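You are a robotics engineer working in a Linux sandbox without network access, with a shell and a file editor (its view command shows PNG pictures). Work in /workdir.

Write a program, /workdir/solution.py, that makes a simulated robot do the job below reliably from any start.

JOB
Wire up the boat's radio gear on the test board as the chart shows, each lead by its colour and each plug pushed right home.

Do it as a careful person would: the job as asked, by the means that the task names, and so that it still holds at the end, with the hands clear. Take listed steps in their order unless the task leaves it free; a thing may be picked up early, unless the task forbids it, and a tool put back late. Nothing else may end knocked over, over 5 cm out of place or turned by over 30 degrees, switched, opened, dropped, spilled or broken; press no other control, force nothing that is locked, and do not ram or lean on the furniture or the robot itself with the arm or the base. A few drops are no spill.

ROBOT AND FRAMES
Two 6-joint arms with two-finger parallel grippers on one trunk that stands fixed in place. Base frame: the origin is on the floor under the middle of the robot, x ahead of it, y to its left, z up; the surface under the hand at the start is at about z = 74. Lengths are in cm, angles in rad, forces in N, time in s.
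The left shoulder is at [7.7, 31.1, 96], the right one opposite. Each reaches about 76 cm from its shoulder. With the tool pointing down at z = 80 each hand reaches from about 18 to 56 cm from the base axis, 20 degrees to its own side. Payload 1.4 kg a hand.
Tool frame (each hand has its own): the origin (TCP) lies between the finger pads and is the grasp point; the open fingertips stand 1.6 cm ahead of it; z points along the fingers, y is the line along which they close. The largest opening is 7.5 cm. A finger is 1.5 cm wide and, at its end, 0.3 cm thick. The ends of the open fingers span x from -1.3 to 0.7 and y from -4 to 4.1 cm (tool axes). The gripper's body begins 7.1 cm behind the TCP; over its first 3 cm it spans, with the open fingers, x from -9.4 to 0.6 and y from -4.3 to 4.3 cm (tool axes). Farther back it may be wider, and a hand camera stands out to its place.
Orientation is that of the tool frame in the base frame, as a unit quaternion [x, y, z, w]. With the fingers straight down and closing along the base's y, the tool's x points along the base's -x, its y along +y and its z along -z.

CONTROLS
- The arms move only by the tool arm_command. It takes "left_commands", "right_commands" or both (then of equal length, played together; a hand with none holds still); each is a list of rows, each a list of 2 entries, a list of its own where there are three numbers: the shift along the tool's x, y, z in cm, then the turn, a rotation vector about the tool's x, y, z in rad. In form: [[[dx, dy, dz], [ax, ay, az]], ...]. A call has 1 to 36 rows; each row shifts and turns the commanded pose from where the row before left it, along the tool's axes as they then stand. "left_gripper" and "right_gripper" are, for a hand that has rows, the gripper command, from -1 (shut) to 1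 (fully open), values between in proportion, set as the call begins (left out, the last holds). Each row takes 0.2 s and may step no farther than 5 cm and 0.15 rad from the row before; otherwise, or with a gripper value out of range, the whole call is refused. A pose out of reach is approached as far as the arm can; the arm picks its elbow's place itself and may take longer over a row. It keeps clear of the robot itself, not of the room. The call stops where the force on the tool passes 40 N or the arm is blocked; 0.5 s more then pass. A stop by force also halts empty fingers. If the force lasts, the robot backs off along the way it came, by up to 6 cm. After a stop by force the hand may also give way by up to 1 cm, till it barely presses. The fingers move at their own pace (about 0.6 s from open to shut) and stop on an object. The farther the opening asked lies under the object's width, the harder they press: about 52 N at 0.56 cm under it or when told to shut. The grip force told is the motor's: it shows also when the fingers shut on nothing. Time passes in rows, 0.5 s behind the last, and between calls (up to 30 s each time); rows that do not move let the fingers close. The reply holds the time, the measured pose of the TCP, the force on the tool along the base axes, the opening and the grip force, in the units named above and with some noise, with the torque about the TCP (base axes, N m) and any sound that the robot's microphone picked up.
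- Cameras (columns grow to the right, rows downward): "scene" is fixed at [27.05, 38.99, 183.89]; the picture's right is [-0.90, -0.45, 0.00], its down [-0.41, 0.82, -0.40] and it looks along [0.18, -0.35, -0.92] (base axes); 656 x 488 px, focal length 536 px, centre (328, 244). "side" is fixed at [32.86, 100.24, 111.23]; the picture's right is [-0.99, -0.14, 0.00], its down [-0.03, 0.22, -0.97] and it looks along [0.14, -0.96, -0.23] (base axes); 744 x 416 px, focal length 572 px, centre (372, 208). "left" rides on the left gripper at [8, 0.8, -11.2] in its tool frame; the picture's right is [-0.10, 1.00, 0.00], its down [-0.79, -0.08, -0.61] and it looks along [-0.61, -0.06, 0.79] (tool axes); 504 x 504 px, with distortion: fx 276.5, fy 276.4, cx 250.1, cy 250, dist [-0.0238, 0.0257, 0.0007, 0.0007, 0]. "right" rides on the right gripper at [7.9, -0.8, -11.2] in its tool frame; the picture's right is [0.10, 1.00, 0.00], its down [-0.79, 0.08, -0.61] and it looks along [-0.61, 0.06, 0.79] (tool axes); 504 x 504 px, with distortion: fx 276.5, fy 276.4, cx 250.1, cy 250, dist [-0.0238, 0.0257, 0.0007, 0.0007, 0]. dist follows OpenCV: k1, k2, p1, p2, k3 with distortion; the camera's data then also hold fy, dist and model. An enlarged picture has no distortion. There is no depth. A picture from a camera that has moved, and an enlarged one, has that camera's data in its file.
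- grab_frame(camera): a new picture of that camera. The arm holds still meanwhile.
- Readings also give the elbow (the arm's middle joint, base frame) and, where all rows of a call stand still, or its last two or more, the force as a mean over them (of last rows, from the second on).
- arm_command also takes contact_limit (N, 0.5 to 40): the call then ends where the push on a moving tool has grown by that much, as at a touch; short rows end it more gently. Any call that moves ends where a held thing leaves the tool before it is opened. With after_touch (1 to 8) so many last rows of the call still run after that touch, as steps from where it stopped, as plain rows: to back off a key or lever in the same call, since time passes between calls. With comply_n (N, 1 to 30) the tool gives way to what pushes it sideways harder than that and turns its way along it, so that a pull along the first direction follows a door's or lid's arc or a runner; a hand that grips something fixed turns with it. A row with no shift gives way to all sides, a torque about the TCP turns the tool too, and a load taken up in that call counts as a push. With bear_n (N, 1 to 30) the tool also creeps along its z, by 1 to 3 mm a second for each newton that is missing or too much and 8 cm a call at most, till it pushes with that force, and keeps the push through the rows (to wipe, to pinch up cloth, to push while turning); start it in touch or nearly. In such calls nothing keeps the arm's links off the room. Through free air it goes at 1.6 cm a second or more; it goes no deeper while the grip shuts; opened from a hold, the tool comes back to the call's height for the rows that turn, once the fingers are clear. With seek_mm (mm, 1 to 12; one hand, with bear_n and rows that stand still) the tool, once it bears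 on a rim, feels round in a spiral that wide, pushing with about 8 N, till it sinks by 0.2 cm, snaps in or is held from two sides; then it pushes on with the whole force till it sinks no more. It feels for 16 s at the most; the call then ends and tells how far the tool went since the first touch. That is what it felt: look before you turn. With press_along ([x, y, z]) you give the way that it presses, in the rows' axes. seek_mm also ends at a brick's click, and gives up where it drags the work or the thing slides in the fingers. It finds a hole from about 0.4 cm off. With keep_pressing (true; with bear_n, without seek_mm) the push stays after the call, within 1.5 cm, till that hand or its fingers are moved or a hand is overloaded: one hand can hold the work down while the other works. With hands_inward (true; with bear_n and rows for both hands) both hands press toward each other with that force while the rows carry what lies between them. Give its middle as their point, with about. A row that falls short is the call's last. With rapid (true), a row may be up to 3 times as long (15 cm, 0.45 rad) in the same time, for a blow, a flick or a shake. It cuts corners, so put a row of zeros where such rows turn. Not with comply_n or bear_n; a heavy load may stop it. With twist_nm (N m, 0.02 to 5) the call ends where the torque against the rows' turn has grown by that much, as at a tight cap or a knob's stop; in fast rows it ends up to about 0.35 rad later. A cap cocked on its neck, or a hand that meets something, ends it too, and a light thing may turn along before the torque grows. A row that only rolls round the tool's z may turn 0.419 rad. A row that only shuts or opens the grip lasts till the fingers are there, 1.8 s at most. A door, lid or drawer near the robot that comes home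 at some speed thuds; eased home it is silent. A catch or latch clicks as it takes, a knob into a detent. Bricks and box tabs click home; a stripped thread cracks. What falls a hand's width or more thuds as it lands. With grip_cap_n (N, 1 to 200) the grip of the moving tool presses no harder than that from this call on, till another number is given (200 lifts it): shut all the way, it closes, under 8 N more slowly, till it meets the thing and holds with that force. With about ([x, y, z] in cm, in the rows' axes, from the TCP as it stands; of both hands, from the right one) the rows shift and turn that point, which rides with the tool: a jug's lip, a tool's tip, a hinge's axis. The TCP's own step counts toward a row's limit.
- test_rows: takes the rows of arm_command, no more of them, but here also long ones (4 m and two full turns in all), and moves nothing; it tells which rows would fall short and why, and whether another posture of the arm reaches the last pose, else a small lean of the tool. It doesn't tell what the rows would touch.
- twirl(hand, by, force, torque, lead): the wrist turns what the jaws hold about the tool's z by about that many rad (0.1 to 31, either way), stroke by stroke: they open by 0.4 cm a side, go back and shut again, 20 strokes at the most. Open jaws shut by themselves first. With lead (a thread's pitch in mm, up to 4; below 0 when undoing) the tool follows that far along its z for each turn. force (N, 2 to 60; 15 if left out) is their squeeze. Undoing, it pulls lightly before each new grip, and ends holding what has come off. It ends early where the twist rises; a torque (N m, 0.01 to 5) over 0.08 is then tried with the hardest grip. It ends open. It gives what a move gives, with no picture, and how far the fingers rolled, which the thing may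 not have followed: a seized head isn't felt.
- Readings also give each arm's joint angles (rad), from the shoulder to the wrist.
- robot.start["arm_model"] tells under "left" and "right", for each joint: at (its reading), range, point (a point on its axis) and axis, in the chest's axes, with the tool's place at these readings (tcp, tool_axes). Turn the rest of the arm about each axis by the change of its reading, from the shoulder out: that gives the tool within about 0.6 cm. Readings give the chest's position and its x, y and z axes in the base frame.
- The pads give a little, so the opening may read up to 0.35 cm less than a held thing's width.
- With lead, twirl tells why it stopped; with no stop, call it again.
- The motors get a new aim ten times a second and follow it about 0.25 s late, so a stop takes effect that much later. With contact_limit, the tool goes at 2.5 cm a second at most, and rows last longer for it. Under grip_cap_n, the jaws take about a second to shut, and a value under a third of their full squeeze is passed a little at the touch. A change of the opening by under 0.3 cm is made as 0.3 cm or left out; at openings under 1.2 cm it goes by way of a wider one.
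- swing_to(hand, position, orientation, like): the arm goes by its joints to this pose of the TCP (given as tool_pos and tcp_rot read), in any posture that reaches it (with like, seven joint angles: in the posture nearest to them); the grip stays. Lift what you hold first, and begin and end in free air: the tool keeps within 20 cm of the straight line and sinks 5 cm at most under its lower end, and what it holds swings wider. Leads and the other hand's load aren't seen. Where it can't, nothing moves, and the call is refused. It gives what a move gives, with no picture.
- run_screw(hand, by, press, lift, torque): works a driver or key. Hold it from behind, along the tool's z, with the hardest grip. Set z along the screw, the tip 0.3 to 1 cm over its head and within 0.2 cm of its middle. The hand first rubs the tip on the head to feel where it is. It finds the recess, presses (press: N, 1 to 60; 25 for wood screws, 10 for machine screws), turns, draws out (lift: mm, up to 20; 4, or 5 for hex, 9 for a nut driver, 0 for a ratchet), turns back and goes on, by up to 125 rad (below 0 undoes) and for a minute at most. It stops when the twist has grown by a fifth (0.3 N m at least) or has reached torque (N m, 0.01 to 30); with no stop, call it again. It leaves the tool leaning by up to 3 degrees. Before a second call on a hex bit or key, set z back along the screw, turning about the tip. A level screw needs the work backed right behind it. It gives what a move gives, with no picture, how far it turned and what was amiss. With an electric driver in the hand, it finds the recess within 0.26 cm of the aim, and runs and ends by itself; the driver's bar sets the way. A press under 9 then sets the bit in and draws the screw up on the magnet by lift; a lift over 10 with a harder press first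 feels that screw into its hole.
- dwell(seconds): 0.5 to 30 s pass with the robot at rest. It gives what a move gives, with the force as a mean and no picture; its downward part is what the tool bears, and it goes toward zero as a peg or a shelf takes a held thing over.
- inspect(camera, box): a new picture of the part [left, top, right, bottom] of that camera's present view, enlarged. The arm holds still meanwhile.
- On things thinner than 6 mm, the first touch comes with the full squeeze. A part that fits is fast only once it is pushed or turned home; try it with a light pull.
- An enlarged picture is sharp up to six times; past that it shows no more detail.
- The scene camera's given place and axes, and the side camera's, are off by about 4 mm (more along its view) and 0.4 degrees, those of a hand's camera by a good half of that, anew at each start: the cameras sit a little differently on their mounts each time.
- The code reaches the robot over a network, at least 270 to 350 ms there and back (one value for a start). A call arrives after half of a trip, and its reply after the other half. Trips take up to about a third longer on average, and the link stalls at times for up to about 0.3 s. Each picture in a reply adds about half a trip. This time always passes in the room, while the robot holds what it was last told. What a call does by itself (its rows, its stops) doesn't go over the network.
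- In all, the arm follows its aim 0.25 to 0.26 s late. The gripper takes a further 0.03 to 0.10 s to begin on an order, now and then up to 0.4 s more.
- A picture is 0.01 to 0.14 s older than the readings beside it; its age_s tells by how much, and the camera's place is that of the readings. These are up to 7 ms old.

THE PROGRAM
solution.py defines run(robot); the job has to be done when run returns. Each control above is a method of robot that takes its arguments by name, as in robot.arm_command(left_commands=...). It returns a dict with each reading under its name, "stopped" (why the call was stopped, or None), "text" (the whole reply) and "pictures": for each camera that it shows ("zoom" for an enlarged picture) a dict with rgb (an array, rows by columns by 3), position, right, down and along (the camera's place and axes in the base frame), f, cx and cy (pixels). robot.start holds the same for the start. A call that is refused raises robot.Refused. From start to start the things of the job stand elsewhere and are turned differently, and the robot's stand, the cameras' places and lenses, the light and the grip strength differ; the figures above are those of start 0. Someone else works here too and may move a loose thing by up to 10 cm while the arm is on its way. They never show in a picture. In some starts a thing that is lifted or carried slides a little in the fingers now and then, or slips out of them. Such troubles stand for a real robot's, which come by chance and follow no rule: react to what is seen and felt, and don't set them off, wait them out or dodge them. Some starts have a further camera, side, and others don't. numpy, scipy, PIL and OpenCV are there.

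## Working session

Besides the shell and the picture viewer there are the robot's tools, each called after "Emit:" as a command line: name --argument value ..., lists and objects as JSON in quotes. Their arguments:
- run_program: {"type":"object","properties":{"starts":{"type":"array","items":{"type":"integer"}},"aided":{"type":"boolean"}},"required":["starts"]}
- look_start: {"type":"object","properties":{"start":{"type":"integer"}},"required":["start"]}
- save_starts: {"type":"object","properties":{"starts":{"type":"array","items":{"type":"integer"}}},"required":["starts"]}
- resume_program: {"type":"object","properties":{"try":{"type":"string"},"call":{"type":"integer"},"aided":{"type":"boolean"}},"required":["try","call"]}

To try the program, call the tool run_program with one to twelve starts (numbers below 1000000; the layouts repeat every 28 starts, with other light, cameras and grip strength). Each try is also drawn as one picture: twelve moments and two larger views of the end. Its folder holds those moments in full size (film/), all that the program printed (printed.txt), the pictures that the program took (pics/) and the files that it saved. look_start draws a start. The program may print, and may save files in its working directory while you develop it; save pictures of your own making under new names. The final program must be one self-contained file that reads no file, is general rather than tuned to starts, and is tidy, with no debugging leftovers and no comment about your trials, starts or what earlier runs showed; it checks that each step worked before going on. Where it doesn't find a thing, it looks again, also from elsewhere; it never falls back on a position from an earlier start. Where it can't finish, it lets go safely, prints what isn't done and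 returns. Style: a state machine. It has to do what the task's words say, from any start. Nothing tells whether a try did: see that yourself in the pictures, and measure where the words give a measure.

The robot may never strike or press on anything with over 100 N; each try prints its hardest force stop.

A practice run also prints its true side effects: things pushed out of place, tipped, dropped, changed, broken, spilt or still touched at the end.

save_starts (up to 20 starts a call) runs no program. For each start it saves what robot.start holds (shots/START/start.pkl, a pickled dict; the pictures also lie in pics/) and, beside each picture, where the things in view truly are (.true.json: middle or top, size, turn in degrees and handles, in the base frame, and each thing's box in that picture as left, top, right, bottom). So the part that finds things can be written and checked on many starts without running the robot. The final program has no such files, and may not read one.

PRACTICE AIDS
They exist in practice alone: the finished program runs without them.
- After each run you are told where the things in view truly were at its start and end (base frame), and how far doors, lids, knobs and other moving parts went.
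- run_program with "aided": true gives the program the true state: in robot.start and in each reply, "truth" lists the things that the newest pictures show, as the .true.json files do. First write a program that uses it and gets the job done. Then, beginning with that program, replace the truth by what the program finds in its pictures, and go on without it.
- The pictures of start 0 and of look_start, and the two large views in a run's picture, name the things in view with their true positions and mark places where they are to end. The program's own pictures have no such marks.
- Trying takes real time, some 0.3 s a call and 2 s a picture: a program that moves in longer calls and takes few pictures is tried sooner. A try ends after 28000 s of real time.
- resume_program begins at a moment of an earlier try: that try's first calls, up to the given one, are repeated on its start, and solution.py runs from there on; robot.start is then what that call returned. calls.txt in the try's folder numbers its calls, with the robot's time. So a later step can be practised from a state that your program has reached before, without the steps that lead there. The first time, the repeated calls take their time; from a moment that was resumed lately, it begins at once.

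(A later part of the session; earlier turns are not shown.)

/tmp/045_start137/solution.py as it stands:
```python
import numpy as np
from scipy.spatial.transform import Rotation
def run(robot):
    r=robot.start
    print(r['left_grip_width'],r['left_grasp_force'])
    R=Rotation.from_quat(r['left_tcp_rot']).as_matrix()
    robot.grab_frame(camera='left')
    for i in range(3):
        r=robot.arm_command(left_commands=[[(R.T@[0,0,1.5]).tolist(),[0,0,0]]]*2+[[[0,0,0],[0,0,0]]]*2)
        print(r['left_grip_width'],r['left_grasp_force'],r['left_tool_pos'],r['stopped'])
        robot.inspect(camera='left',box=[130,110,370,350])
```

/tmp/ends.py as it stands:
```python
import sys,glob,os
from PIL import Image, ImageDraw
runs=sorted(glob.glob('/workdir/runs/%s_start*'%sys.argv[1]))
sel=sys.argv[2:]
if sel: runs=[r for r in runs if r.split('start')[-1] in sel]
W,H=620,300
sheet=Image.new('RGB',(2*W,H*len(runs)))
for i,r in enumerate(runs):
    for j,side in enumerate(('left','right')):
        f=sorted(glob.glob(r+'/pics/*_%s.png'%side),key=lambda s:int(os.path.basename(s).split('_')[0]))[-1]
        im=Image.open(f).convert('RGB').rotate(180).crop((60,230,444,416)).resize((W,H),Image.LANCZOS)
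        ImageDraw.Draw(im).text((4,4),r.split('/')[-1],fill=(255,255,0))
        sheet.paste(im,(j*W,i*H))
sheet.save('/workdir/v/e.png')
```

Emit:
run_program --starts '[1984,1985,1986,1987,2004,2032,2041,2044,2073,2106,2148,2178]' --aided false

```text
start 1984: the program ran to its end; ended at 1396 s after 667 calls; force stops 0; side effects: none; picture: runs/062_start1984/film.png
truly, at the start (base frame, cm): green lead middle [56.6, 29.0, 74.2]; green plug middle [38.5, 31.7, 74.6], turned 81.0 degrees; green plug middle [74.7, 26.2, 74.6], turned -99.0 degrees; blue lead middle [41.6, 3.8, 74.2]; blue plug middle [42.0, 22.1, 74.6], turned -1.0 degrees; blue plug middle [41.3, -14.5, 74.6], turned 179.0 degrees; yellow lead middle [37.2, 1.3, 74.2]; yellow plug middle [36.5, 21.8, 74.6], turned 2.0 degrees; yellow plug middle [38.0, -19.3, 74.6], turned -178.0 degrees; red lead middle [56.7, -29.4, 74.3]; red plug middle [38.6, -28.2, 74.6], turned 87.0 degrees; radio test board middle [52.1, -2.9, 80.2], turned -87.0 degrees; scrap tray middle [38.5, 41.0, 75.4], turned -90.0 degrees
truly, at the end (base frame, cm): green lead middle [35.2, 16.5, 75.8]; green plug middle [45.2, 13.8, 77.7], turned -87.0 degrees; green plug middle [44.9, 20.0, 77.7], turned -88.0 degrees; blue lead middle [36.9, 2.7, 75.9]; blue plug middle [45.7, 2.6, 77.7], turned -87.0 degrees; blue plug middle [45.4, 8.8, 77.7], turned -87.0 degrees; yellow lead middle [38.6, -13.5, 75.9]; yellow plug middle [45.7, -2.4, 77.7], turned -86.0 degrees; yellow plug middle [46.9, -25.8, 77.7], turned -88.0 degrees; red lead middle [38.6, -13.8, 76.6]; red plug middle [46.4, -16.2, 77.8], turned -87.0 degrees; red plug middle [46.0, -7.4, 77.7], turned 92.0 degrees; scrap tray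 middle [38.5, 41.0, 75.4], turned -90.0 degrees; launch hull middle [52.0, 55.0, 79.0], turned -90.0 degrees
approach: the plug sits badly in the fingers
take: the plug does not show between the fingers
take: the fingers have not got it alone (opening 1.12 cm)
take: the fingers have not got it alone (opening 1.09 cm)
All eight plugs are home.

start 1985: the program ran to its end; ended at 934 s after 437 calls; force stops 0; side effects: none; picture: runs/062_start1985/film.png
truly, at the start (base frame, cm): green lead middle [61.5, 25.1, 74.3]; green plug middle [43.2, 25.1, 74.6], turned 90.0 degrees; green plug middle [79.8, 25.2, 74.6], turned -90.0 degrees; blue lead middle [38.9, -11.1, 74.2]; blue plug middle [35.1, 6.8, 74.6], turned 12.0 degrees; blue plug middle [42.7, -29.0, 74.6], turned -168.0 degrees; yellow lead middle [34.5, 6.7, 74.2]; yellow plug middle [35.0, 27.3, 74.6], turned -1.0 degrees; yellow plug middle [34.2, -13.9, 74.6], turned 179.0 degrees; red lead middle [51.1, -34.9, 74.2]; red plug middle [33.1, -32.4, 74.6], turned 82.0 degrees; red plug middle [68.9, -37.5, 74.6], turned -98.0 degrees; scrap tray middle [33.5, 41.0, 75.4], turned -90.0 degrees; motor clamp middle [31.8, 57.0, 74.5], turned -95.0 degrees; thumb nut middle [37.3, 57.0, 74.8], turned 0.0 degrees; launch hull middle [47.0, 55.0, 79.0], turned -90.0 degrees
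truly, at the end (base frame, cm): green lead middle [41.5, 18.5, 76.2]; green plug middle [49.9, 18.5, 77.7], turned -93.0 degrees; green plug middle [50.2, 24.7, 77.7], turned 86.0 degrees; blue lead middle [39.8, 11.8, 75.9]; blue plug middle [49.6, 13.5, 77.7], turned -93.0 degrees; blue plug middle [49.3, 7.3, 77.7], turned -93.0 degrees; yellow lead middle [39.0, -9.0, 75.7]; yellow plug middle [48.8, 2.3, 77.7], turned -92.0 degrees; yellow plug middle [47.7, -21.2, 77.7], turned -92.0 degrees; red lead middle [39.1, -5.9, 75.9]; red plug middle [48.6, -2.7, 77.7], turned -93.0 degrees; red plug middle [48.2, -11.5, 77.7], turned -92.0 degrees; scrap tray middle [33.5, 41.0, 75.4], turned -90.0 degrees; motor clamp middle [31.8, 57.0, 74.5], turned -95.0 degrees; thumb nut middle [37.3, 57.0, 74.8], turned 0.0 degrees; launch hull middle [47.0, 55.0, 79.0], turned -90.0 degrees
sight_board: the plug sits badly in the fingers
All eight plugs are home.

start 1986: the program ran to its end; ended at 946 s after 470 calls; force stops 0; side effects: none; picture: runs/062_start1986/film.png
truly, at the start (base frame, cm): green lead middle [60.6, 20.9, 74.2]; green plug middle [42.5, 23.1, 74.6], turned 83.0 degrees; green plug middle [78.8, 18.6, 74.6], turned -97.0 degrees; blue lead middle [41.1, -14.1, 74.2]; blue plug middle [41.9, 4.2, 74.6], turned -2.0 degrees; blue plug middle [40.4, -32.4, 74.6], turned 178.0 degrees; yellow lead middle [30.7, -8.5, 74.2]; yellow plug middle [33.6, 11.9, 74.6], turned -8.0 degrees; yellow plug middle [28.0, -28.9, 74.6], turned 172.0 degrees; red lead middle [47.4, -44.9, 74.2]; red plug middle [29.5, -42.6, 74.6], turned 82.0 degrees; red plug middle [65.3, -47.4, 74.6], turned -98.0 degrees; radio test board middle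 [51.0, -11.6, 80.2], turned -91.0 degrees; scrap tray middle [33.5, 31.0, 75.4], turned -90.0 degrees
truly, at the end (base frame, cm): green lead middle [35.9, 6.8, 75.8]; green plug middle [45.2, 5.5, 77.7], turned -91.0 degrees; green plug middle [45.4, 11.7, 77.7], turned -91.0 degrees; blue lead middle [36.3, -0.2, 76.1]; blue plug middle [45.0, -5.7, 77.7], turned -92.0 degrees; blue plug middle [45.1, 0.5, 77.7], turned -91.0 degrees; yellow lead middle [35.1, -21.9, 75.7]; yellow plug middle [44.6, -10.7, 77.7], turned -91.0 degrees; yellow plug middle [44.1, -34.2, 77.7], turned -91.0 degrees; red lead middle [35.1, -19.2, 75.8]; red plug middle [44.5, -15.7, 77.7], turned -91.0 degrees; red plug middle [44.3, -24.5, 77.7], turned -93.0 degrees; scrap tray middle [33.5, 31.0, 75.4], turned -90.0 degrees; motor clamp middle [31.8, 47.0, 74.5], turned -95.0 degrees; thumb nut middle [37.3, 47.0, 74.8], turned 0.0 degrees; launch hull middle [47.0, 45.0, 79.0], turned -90.0 degrees
take: the plug does not show between the fingers
All eight plugs are home.

start 1987: the program ran to its end; ended at 770 s after 377 calls; force stops 0; side effects: none; picture: runs/062_start1987/film.png
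truly, at the start (base frame, cm): green lead middle [50.1, 22.7, 74.2]; green plug middle [31.8, 21.9, 74.6], turned 93.0 degrees; green plug middle [68.3, 23.5, 74.6], turned -87.0 degrees; blue lead middle [39.0, -12.0, 74.2]; blue plug middle [35.4, 6.0, 74.6], turned 13.0 degrees; blue plug middle [42.3, -30.0, 74.6], turned -169.0 degrees; yellow lead middle [35.8, -4.1, 74.2]; yellow plug middle [38.5, 16.2, 74.6], turned -8.0 degrees; yellow plug middle [33.1, -24.5, 74.6], turned 172.0 degrees; red lead middle [49.1, -34.2, 74.2]; red plug middle [31.1, -33.1, 74.6], turned 86.0 degrees; red plug middle [67.2, -35.4, 74.6], turned -94.0 degrees; radio test board middle [53.8, -5.5, 80.2], turned -96.0 degrees; scrap tray middle [33.5, 36.0, 75.4], turned -90.0 degrees
truly, at the end (base frame, cm): green lead middle [40.1, 17.3, 76.0]; green plug middle [49.4, 12.0, 77.7], turned -95.0 degrees; green plug middle [50.0, 18.2, 77.7], turned -96.0 degrees; blue lead middle [40.7, 7.9, 76.0]; blue plug middle [48.3, 0.9, 77.7], turned -96.0 degrees; blue plug middle [48.9, 7.0, 77.7], turned -95.0 degrees; yellow lead middle [37.3, -14.6, 75.8]; yellow plug middle [47.6, -4.1, 77.7], turned -95.0 degrees; yellow plug middle [45.4, -27.5, 77.7], turned -95.0 degrees; red lead middle [37.4, -12.5, 76.1]; red plug middle [47.1, -9.1, 77.7], turned 90.0 degrees; red plug middle [46.3, -17.8, 77.7], turned -82.0 degrees; scrap tray middle [33.5, 36.0, 75.4], turned -90.0 degrees; launch hull middle [47.0, 50.0, 79.0], turned -90.0 degrees
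All eight plugs are home.

start 2004: the program ran to its end; ended at 862 s after 404 calls; force stops 1, the hardest at 40 N; side effects: none; picture: runs/062_start2004/film.png
truly, at the start (base frame, cm): green lead middle [59.1, 26.1, 74.2]; green plug middle [40.8, 25.7, 74.6], turned 91.0 degrees; green plug middle [77.3, 26.3, 74.6], turned -89.0 degrees; blue lead middle [41.8, 0.1, 74.2]; blue plug middle [42.7, 18.4, 74.6], turned -3.0 degrees; blue plug middle [41.0, -18.1, 74.6], turned 177.0 degrees; yellow lead middle [36.2, -3.3, 74.2]; yellow plug middle [38.8, 17.1, 74.6], turned -7.0 degrees; yellow plug middle [33.8, -23.7, 74.6], turned 173.0 degrees; red lead middle [55.2, -28.1, 74.2]; red plug middle [37.4, -30.7, 74.6], turned 97.0 degrees; radio test board middle [53.5, -1.6, 80.4], turned -96.0 degrees; scrap tray middle [38.5, 41.0, 75.4], turned -90.0 degrees
truly, at the end (base frame, cm): green lead middle [39.1, 18.9, 75.8]; green plug middle [48.0, 16.0, 77.7], turned 83.0 degrees; green plug middle [48.8, 22.2, 77.7], turned -97.0 degrees; blue lead middle [37.2, 9.6, 75.9]; blue plug middle [47.4, 11.1, 77.7], turned -98.0 degrees; blue plug middle [46.6, 4.9, 77.7], turned -97.0 degrees; yellow lead middle [35.0, -9.9, 75.7]; yellow plug middle [45.7, 0.0, 77.7], turned -96.0 degrees; yellow plug middle [42.6, -23.3, 77.7], turned -98.0 degrees; red lead middle [36.0, -7.9, 76.4]; red plug middle [45.0, -4.9, 77.7], turned -97.0 degrees; red plug middle [43.9, -13.7, 77.7], turned 83.0 degrees; scrap tray middle [38.5, 41.0, 75.4], turned -90.0 degrees; motor clamp middle [36.8, 57.0, 74.5], turned -95.0 degrees; thumb nut middle [42.3, 57.0, 74.8], turned 0.0 degrees; launch hull middle [52.0, 55.0, 79.0], turned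 -90.0 degrees
All eight plugs are home.

start 2032: the program ran to its end; ended at 793 s after 382 calls; force stops 0; side effects: none; picture: runs/062_start2032/film.png
truly, at the start (base frame, cm): green lead middle [59.1, 26.1, 74.2]; green plug middle [40.8, 25.7, 74.6], turned 91.0 degrees; green plug middle [77.3, 26.3, 74.6], turned -89.0 degrees; blue lead middle [41.8, 0.1, 74.2]; blue plug middle [42.7, 18.4, 74.6], turned -3.0 degrees; blue plug middle [41.0, -18.1, 74.6], turned 177.0 degrees; yellow lead middle [36.2, -3.3, 74.2]; yellow plug middle [38.8, 17.1, 74.6], turned -7.0 degrees; yellow plug middle [33.8, -23.7, 74.6], turned 173.0 degrees; red lead middle [55.2, -28.1, 74.2]; red plug middle [37.4, -30.7, 74.6], turned 97.0 degrees; red plug middle [73.1, -25.5, 74.6], turned -82.0 degrees; radio test board middle [53.5, -1.6, 80.4], turned -96.0 degrees; scrap tray middle [38.5, 41.0, 75.4], turned -90.0 degrees
truly, at the end (base frame, cm): green lead middle [39.1, 18.4, 77.0]; green plug middle [47.7, 16.0, 77.7], turned -100.0 degrees; green plug middle [48.5, 22.1, 77.7], turned 79.0 degrees; blue lead middle [36.9, 9.7, 76.0]; blue plug middle [47.0, 11.1, 77.7], turned -98.0 degrees; blue plug middle [46.2, 4.9, 77.7], turned -97.0 degrees; yellow lead middle [34.4, -9.9, 75.8]; yellow plug middle [45.0, 0.0, 77.7], turned -98.0 degrees; yellow plug middle [42.0, -23.3, 77.7], turned -98.0 degrees; red lead middle [35.1, -8.5, 76.4]; red plug middle [44.6, -4.9, 77.7], turned -90.0 degrees; red plug middle [43.4, -13.7, 77.8], turned 83.0 degrees; scrap tray middle [38.5, 41.0, 75.4], turned -90.0 degrees; motor clamp middle [36.8, 57.0, 74.5], turned -95.0 degrees; thumb nut middle [42.3, 57.0, 74.8], turned 0.0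 degrees; launch hull middle [52.0, 55.0, 79.0], turned -90.0 degrees
All eight plugs are home.

start 2041: the program ran to its end; ended at 897 s after 425 calls; force stops 0; side effects: none; picture: runs/062_start2041/film.png
truly, at the start (base frame, cm): green lead middle [61.5, 25.1, 74.3]; green plug middle [43.2, 25.1, 74.6], turned 90.0 degrees; green plug middle [79.8, 25.2, 74.6], turned -90.0 degrees; blue lead middle [38.9, -11.1, 74.2]; blue plug middle [35.1, 6.8, 74.6], turned 12.0 degrees; blue plug middle [42.7, -29.0, 74.6], turned -168.0 degrees; yellow lead middle [34.5, 6.7, 74.2]; yellow plug middle [35.0, 27.3, 74.6], turned -1.0 degrees; yellow plug middle [34.2, -13.9, 74.6], turned 179.0 degrees; red lead middle [51.1, -34.9, 74.2]; red plug middle [33.1, -32.4, 74.6], turned 82.0 degrees; red plug middle [68.9, -37.5, 74.6], turned -98.0 degrees; radio test board middle [54.4, 0.7, 80.4], turned -91.0 degrees; scrap tray middle [33.5, 41.0, 75.4], turned -90.0 degrees
truly, at the end (base frame, cm): green lead middle [41.1, 18.4, 76.9]; green plug middle [49.5, 18.5, 77.7], turned -93.0 degrees; green plug middle [49.7, 24.7, 77.7], turned -92.0 degrees; blue lead middle [40.7, 13.5, 76.1]; blue plug middle [49.0, 7.3, 77.7], turned -93.0 degrees; blue plug middle [49.3, 13.5, 77.7], turned -92.0 degrees; yellow lead middle [38.9, -8.7, 75.7]; yellow plug middle [48.6, 2.3, 77.7], turned -91.0 degrees; yellow plug middle [47.7, -21.2, 77.7], turned -92.0 degrees; red lead middle [38.8, -6.4, 76.0]; red plug middle [48.4, -2.7, 77.7], turned -92.0 degrees; red plug middle [48.0, -11.5, 77.8], turned -91.0 degrees; scrap tray middle [33.5, 41.0, 75.4], turned -90.0 degrees; motor clamp middle [31.8, 57.0, 74.5], turned -95.0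 degrees; thumb nut middle [37.3, 57.0, 74.8], turned 0.0 degrees; launch hull middle [47.0, 55.0, 79.0], turned -90.0 degrees
All eight plugs are home.

start 2044: the program ran to its end; ended at 856 s after 412 calls; force stops 0; side effects: none; picture: runs/062_start2044/film.png
truly, at the start (base frame, cm): green lead middle [55.2, 24.0, 74.2]; green plug middle [37.0, 25.7, 74.6], turned 85.0 degrees; green plug middle [73.4, 22.2, 74.6], turned -96.0 degrees; blue lead middle [44.8, -0.6, 74.2]; blue plug middle [45.1, 17.7, 74.6], turned -1.0 degrees; blue plug middle [44.6, -18.9, 74.6], turned 179.0 degrees; yellow lead middle [37.0, -0.7, 74.2]; yellow plug middle [39.1, 19.8, 74.6], turned -6.0 degrees; yellow plug middle [35.1, -21.1, 74.6], turned 174.0 degrees; red lead middle [55.1, -35.0, 74.2]; red plug middle [37.4, -31.5, 74.6], turned 78.0 degrees; scrap tray middle [38.5, 41.0, 75.4], turned -90.0 degrees; motor clamp middle [36.8, 57.0, 74.5], turned -95.0 degrees; thumb nut middle [42.3, 57.0, 74.8], turned 0.0 degrees; launch hull middle [52.0, 55.0, 79.0], turned -90.0 degrees; new motor middle [39.4, 69.2, 75.1], turned -86.0 degrees
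truly, at the end (base frame, cm): green lead middle [33.9, 13.5, 75.9]; green plug middle [43.9, 12.9, 77.7], turned -78.0 degrees; green plug middle [42.6, 18.9, 77.7], turned -77.0 degrees; blue lead middle [38.0, 6.6, 76.1]; blue plug middle [46.3, 2.0, 77.7], turned -78.0 degrees; blue plug middle [45.0, 8.0, 77.7], turned -77.0 degrees; yellow lead middle [41.3, -17.4, 76.0]; yellow plug middle [47.2, -3.0, 77.7], turned 102.0 degrees; yellow plug middle [52.3, -25.9, 77.7], turned 103.0 degrees; red lead middle [40.2, -15.2, 76.3]; red plug middle [48.3, -7.8, 77.7], turned 103.0 degrees; red plug middle [50.2, -16.5, 77.7], turned 102.0 degrees; scrap tray middle [38.5, 41.0, 75.4], turned -90.0 degrees; motor clamp middle [36.8, 57.0, 74.5], turned -95.0 degrees; thumb nut middle [42.3, 57.0, 74.8], turned 0.0 degrees; launch hull middle [52.0, 55.0, 79.0], turned -90.0 degrees
All eight plugs are home.

start 2073: the program ran to its end; ended at 870 s after 412 calls; force stops 2, the hardest at 40 N; side effects: none; picture: runs/062_start2073/film.png
truly, at the start (base frame, cm): green lead middle [54.3, 30.2, 74.2]; green plug middle [36.1, 32.0, 74.6], turned 84.0 degrees; green plug middle [72.5, 28.3, 74.6], turned -96.0 degrees; blue lead middle [44.1, 5.5, 74.2]; blue plug middle [43.3, 23.7, 74.6], turned 3.0 degrees; blue plug middle [45.0, -12.8, 74.6], turned -177.0 degrees; yellow lead middle [40.7, -0.3, 74.2]; yellow plug middle [37.6, 20.1, 74.6], turned 9.0 degrees; yellow plug middle [44.0, -20.6, 74.6], turned -171.0 degrees; red lead middle [53.8, -35.3, 74.2]; red plug middle [35.8, -33.1, 74.6], turned 83.0 degrees; red plug middle [71.7, -37.7, 74.6], turned -97.0 degrees; scrap tray middle [38.5, 41.0, 75.4], turned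 -90.0 degrees; radio test board middle [58.0, -2.5, 80.2], turned -81.0 degrees
truly, at the end (base frame, cm): green lead middle [39.6, 14.6, 75.9]; green plug middle [49.6, 13.4, 77.7], turned -81.0 degrees; green plug middle [48.6, 19.6, 77.7], turned -81.0 degrees; blue lead middle [43.0, 3.0, 76.0]; blue plug middle [50.4, 8.5, 77.7], turned -82.0 degrees; blue plug middle [51.3, 2.3, 77.7], turned -81.0 degrees; yellow lead middle [44.6, -14.9, 75.7]; yellow plug middle [51.9, -2.6, 77.7], turned -81.0 degrees; yellow plug middle [55.5, -25.8, 77.7], turned -81.0 degrees; red lead middle [43.9, -12.9, 75.9]; red plug middle [52.7, -7.6, 77.7], turned -80.0 degrees; red plug middle [54.0, -16.3, 77.7], turned -80.0 degrees; scrap tray middle [38.5, 41.0, 75.4], turned -90.0 degrees; motor clamp middle [36.8, 57.0, 74.5], turned -95.0 degrees; thumb nut middle [42.3, 57.0, 74.8], turned 0.0 degrees; launch hull middle [52.0, 55.0, 79.0], turned -90.0 degrees
All eight plugs are home.

start 2106: the program ran to its end; ended at 1063 s after 502 calls; force stops 0; side effects: none; picture: runs/062_start2106/film.png
truly, at the start (base frame, cm): green lead middle [60.2, 14.7, 74.2]; green plug middle [42.0, 13.1, 74.6], turned 95.0 degrees; green plug middle [78.4, 16.3, 74.6], turned -85.0 degrees; blue lead middle [43.3, -22.0, 74.2]; blue plug middle [43.3, -3.7, 74.6], turned 0.0 degrees; blue plug middle [43.3, -40.3, 74.6], turned -180.0 degrees; yellow lead middle [39.2, -14.5, 74.2]; yellow plug middle [42.2, 5.8, 74.6], turned -8.0 degrees; yellow plug middle [36.4, -34.9, 74.6], turned 172.0 degrees; red lead middle [52.6, -47.6, 74.2]; red plug middle [34.9, -51.1, 74.6], turned 101.0 degrees; red plug middle [70.4, -44.3, 74.6], turned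 -79.0 degrees; motor clamp middle [36.8, 42.0, 74.5], turned -95.0 degrees; thumb nut middle [42.3, 42.0, 74.8], turned 0.0 degrees; scrap tray middle [38.5, 26.0, 75.4], turned -90.0 degrees; new motor middle [39.4, 54.2, 75.1], turned -86.0 degrees
truly, at the end (base frame, cm): green lead middle [38.8, 2.0, 76.2]; green plug middle [48.3, 1.6, 77.7], turned -81.0 degrees; green plug middle [47.3, 7.7, 77.7], turned -80.0 degrees; blue lead middle [46.0, -10.2, 78.5]; blue plug middle [50.1, -9.4, 77.7], turned -81.0 degrees; blue plug middle [49.1, -3.3, 77.7], turned -80.0 degrees; yellow lead middle [43.5, -27.3, 75.6]; yellow plug middle [50.7, -14.4, 77.6], turned -79.0 degrees; yellow plug middle [54.6, -37.6, 77.7], turned -81.0 degrees; red lead middle [42.9, -24.7, 75.9]; red plug middle [51.5, -19.3, 77.7], turned -82.0 degrees; red plug middle [53.0, -28.0, 77.7], turned -81.0 degrees; motor clamp middle [36.8, 42.0, 74.5], turned -95.0 degrees; scrap tray middle [38.5, 26.0, 75.4], turned -90.0 degrees; thumb nut middle [42.3, 42.0, 74.8], turned 0.0 degrees; launch hull middle [52.0, 40.0, 79.0], turned -90.0 degrees
approach: the socket does not show
All eight plugs are home.

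start 2148: the program ran to its end; ended at 1053 s after 495 calls; force stops 0; side effects: none; picture: runs/062_start2148/film.png
truly, at the start (base frame, cm): green lead middle [54.0, 14.3, 74.2]; green plug middle [35.8, 12.7, 74.6], turned 95.0 degrees; green plug middle [72.2, 15.9, 74.6], turned -85.0 degrees; blue lead middle [43.4, -8.6, 74.2]; blue plug middle [43.4, 9.7, 74.6], turned 0.0 degrees; blue plug middle [43.4, -26.9, 74.6], turned 180.0 degrees; yellow lead middle [38.6, -16.1, 74.2]; yellow plug middle [34.5, 4.1, 74.6], turned 12.0 degrees; yellow plug middle [42.8, -36.2, 74.6], turned -168.0 degrees; red lead middle [61.2, -47.8, 74.2]; red plug middle [43.4, -51.0, 74.6], turned 100.0 degrees; red plug middle [79.0, -44.9, 74.6], turned -80.0 degrees; motor clamp middle [36.8, 42.0, 74.5], turned -95.0 degrees; thumb nut middle [42.3, 42.0, 74.8], turned 0.0 degrees; scrap tray middle [38.5, 26.0, 75.4], turned -90.0 degrees; new motor middle [39.4, 54.2, 75.1], turned -86.0 degrees
truly, at the end (base frame, cm): green lead middle [36.5, 3.5, 76.0]; green plug middle [46.6, 1.8, 77.7], turned -82.0 degrees; green plug middle [45.9, 8.0, 77.7], turned -83.0 degrees; blue lead middle [38.8, -7.2, 76.8]; blue plug middle [48.1, -9.3, 77.7], turned -83.0 degrees; blue plug middle [47.3, -3.1, 77.7], turned 97.0 degrees; yellow lead middle [44.5, -29.8, 76.8]; yellow plug middle [48.4, -14.3, 77.7], turned 97.0 degrees; yellow plug middle [51.3, -37.6, 77.7], turned 99.0 degrees; red lead middle [40.2, -23.8, 75.9]; red plug middle [49.1, -19.2, 77.7], turned -83.0 degrees; red plug middle [50.2, -28.0, 77.7], turned -82.0 degrees; motor clamp middle [36.8, 42.0, 74.5], turned -95.0 degrees; scrap tray middle [38.5, 26.0, 75.4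], turned -90.0 degrees; thumb nut middle [42.3, 42.0, 74.8], turned 0.0 degrees; launch hull middle [52.0, 40.0, 79.0], turned -90.0 degrees
descend: the hand does not get to the plug
All eight plugs are home.

start 2178: the program ran to its end; ended at 765 s after 379 calls; force stops 0; side effects: none; picture: runs/062_start2178/film.png
truly, at the start (base frame, cm): green lead middle [58.2, 15.9, 74.2]; green plug middle [40.0, 14.3, 74.6], turned 95.0 degrees; green plug middle [76.5, 17.5, 74.6], turned -85.0 degrees; blue lead middle [43.3, -10.0, 74.2]; blue plug middle [43.3, 8.3, 74.6], turned 0.0 degrees; blue plug middle [43.4, -28.3, 74.6], turned -180.0 degrees; yellow lead middle [34.0, -12.5, 74.2]; yellow plug middle [35.0, 8.1, 74.6], turned -3.0 degrees; yellow plug middle [33.1, -33.0, 74.6], turned 177.0 degrees; red lead middle [60.2, -37.9, 74.2]; red plug middle [42.1, -38.6, 74.6], turned 92.0 degrees; red plug middle [78.2, -37.4, 74.6], turned -88.0 degrees; motor clamp middle [36.8, 47.0, 74.5], turned -95.0 degrees; scrap tray middle [38.5, 31.0, 75.4], turned -90.0 degrees; thumb nut middle [42.3, 47.0, 74.8], turned 0.0 degrees; launch hull middle [52.0, 45.0, 79.0], turned -90.0 degrees
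truly, at the end (base frame, cm): green lead middle [43.6, 12.0, 76.0]; green plug middle [52.7, 7.0, 77.7], turned -98.0 degrees; green plug middle [53.7, 13.1, 77.7], turned -100.0 degrees; blue lead middle [44.2, 3.2, 76.1]; blue plug middle [50.9, -4.1, 77.7], turned -100.0 degrees; blue plug middle [51.9, 2.0, 77.7], turned -99.0 degrees; yellow lead middle [38.9, -18.7, 75.8]; yellow plug middle [49.9, -9.0, 77.7], turned -98.0 degrees; yellow plug middle [46.1, -32.2, 77.7], turned -99.0 degrees; red lead middle [38.9, -17.9, 76.2]; red plug middle [49.1, -13.9, 77.7], turned 81.0 degrees; red plug middle [47.7, -22.6, 77.7], turned 81.0 degrees; scrap tray middle [38.5, 31.0, 75.4], turned -90.0 degrees; motor clamp middle [36.8, 47.0, 74.5], turned -95.0 degrees; thumb nut middle [42.3, 47.0, 74.8], turned 0.0 degrees; launch hull middle [52.0, 45.0, 79.0], turned -90.0 degrees
All eight plugs are home.
```

```bash
cd /workdir && python /tmp/ends.py 062 1984 1987 2106 2148 && cp v/e.png v/e1.png && python /tmp/ends.py 062 2032 2044 2073 2178 && cmp solution.py /tmp/final_059.py && cmp solution.py runs/062_start2178/solution.py && echo same && cat runs/0{59,60,62}_start*/printed.txt | sed -E 's/\(.*//' | sort | uniq -c | sort -rn
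```

```text
same
     36 All eight plugs are home.
      7 take: the plug sits badly in the fingers
      5 take: the plug does not show between the fingers
      5 take: the fingers have not got it alone 
      5 sight_board: the plug sits badly in the fingers
      4 approach: the plug sits badly in the fingers
      3 lay_down: the lead is caught
      1 push_home: the board gives way
      1 lay_down: the hand does not get to the spot
      1 descend: the hand does not get to the plug
      1 approach: the socket does not show
```

View /workdir/v/e1.png

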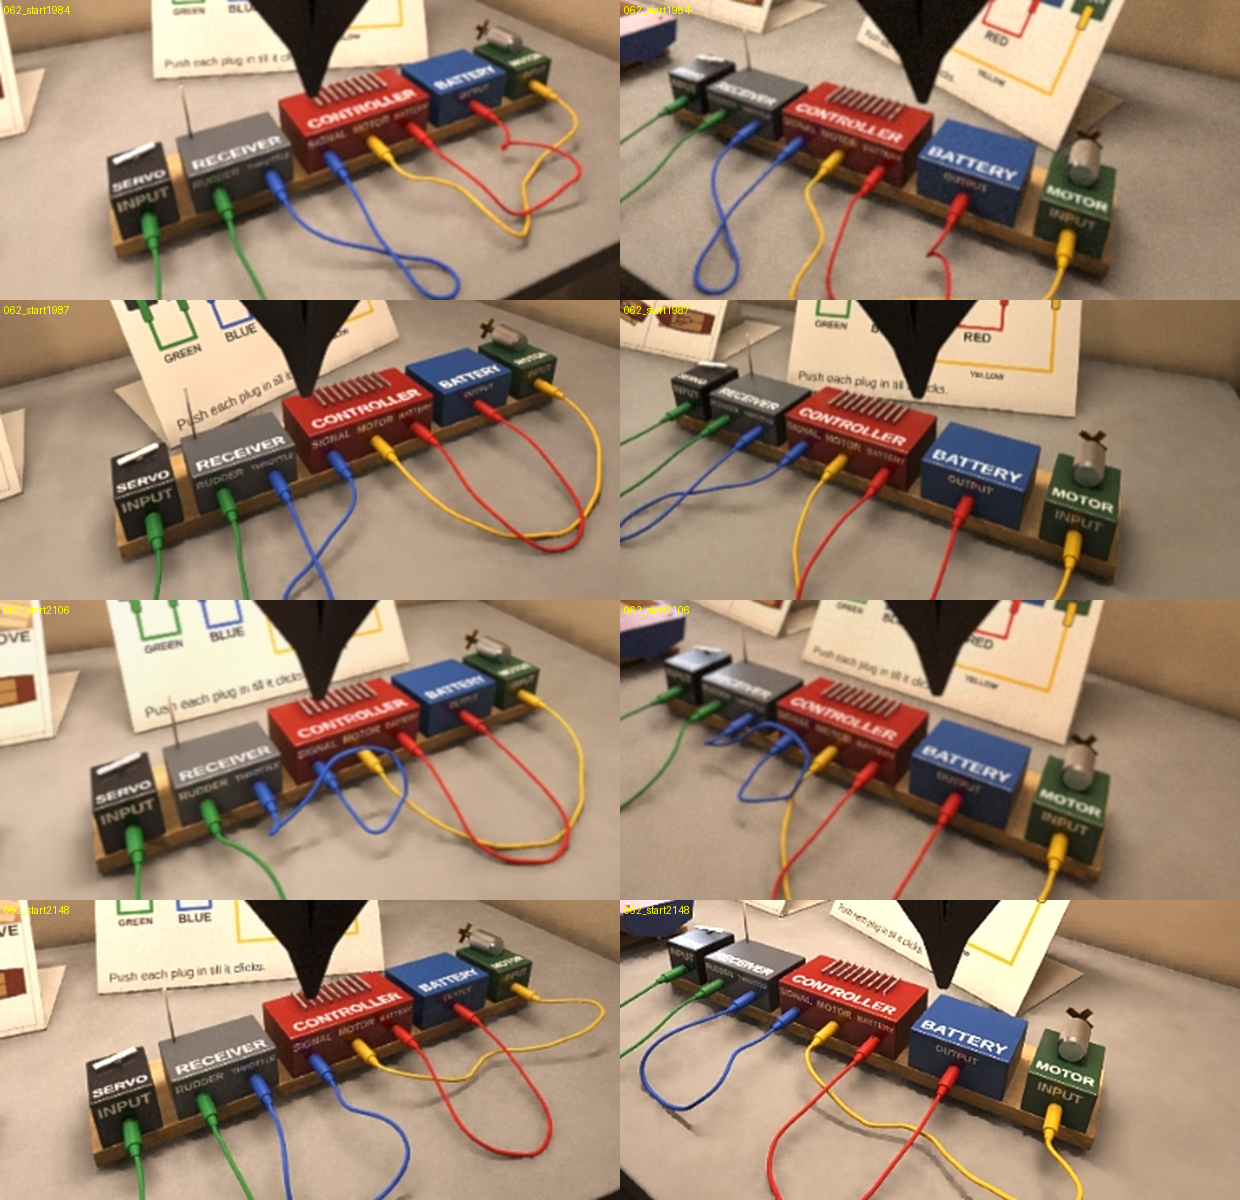

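View /workdir/v/e.png

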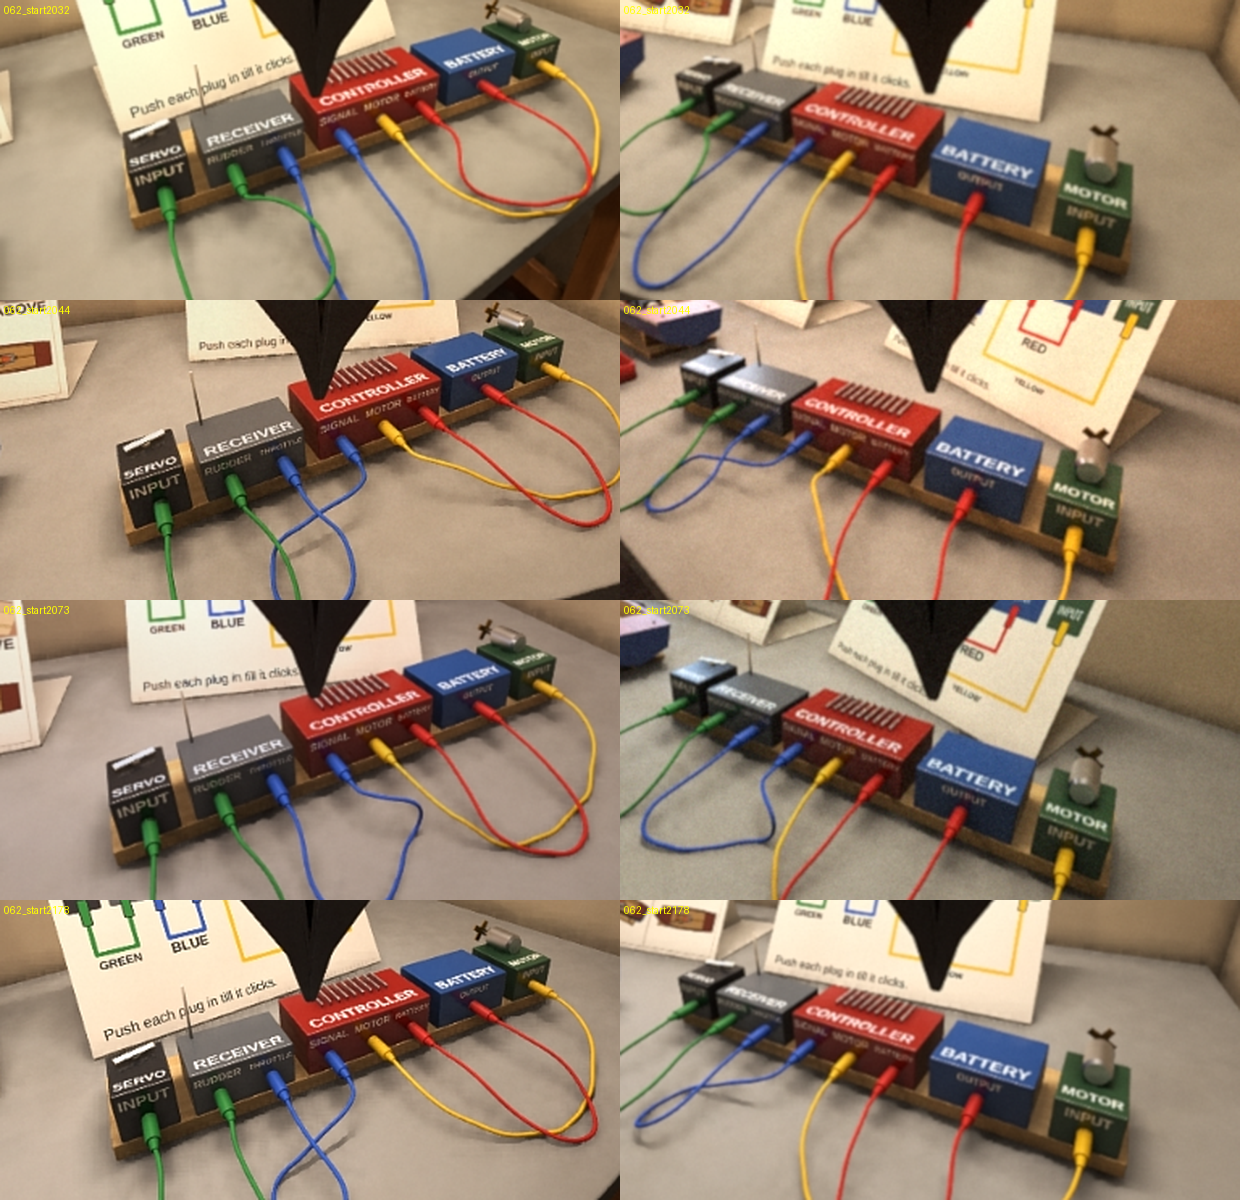

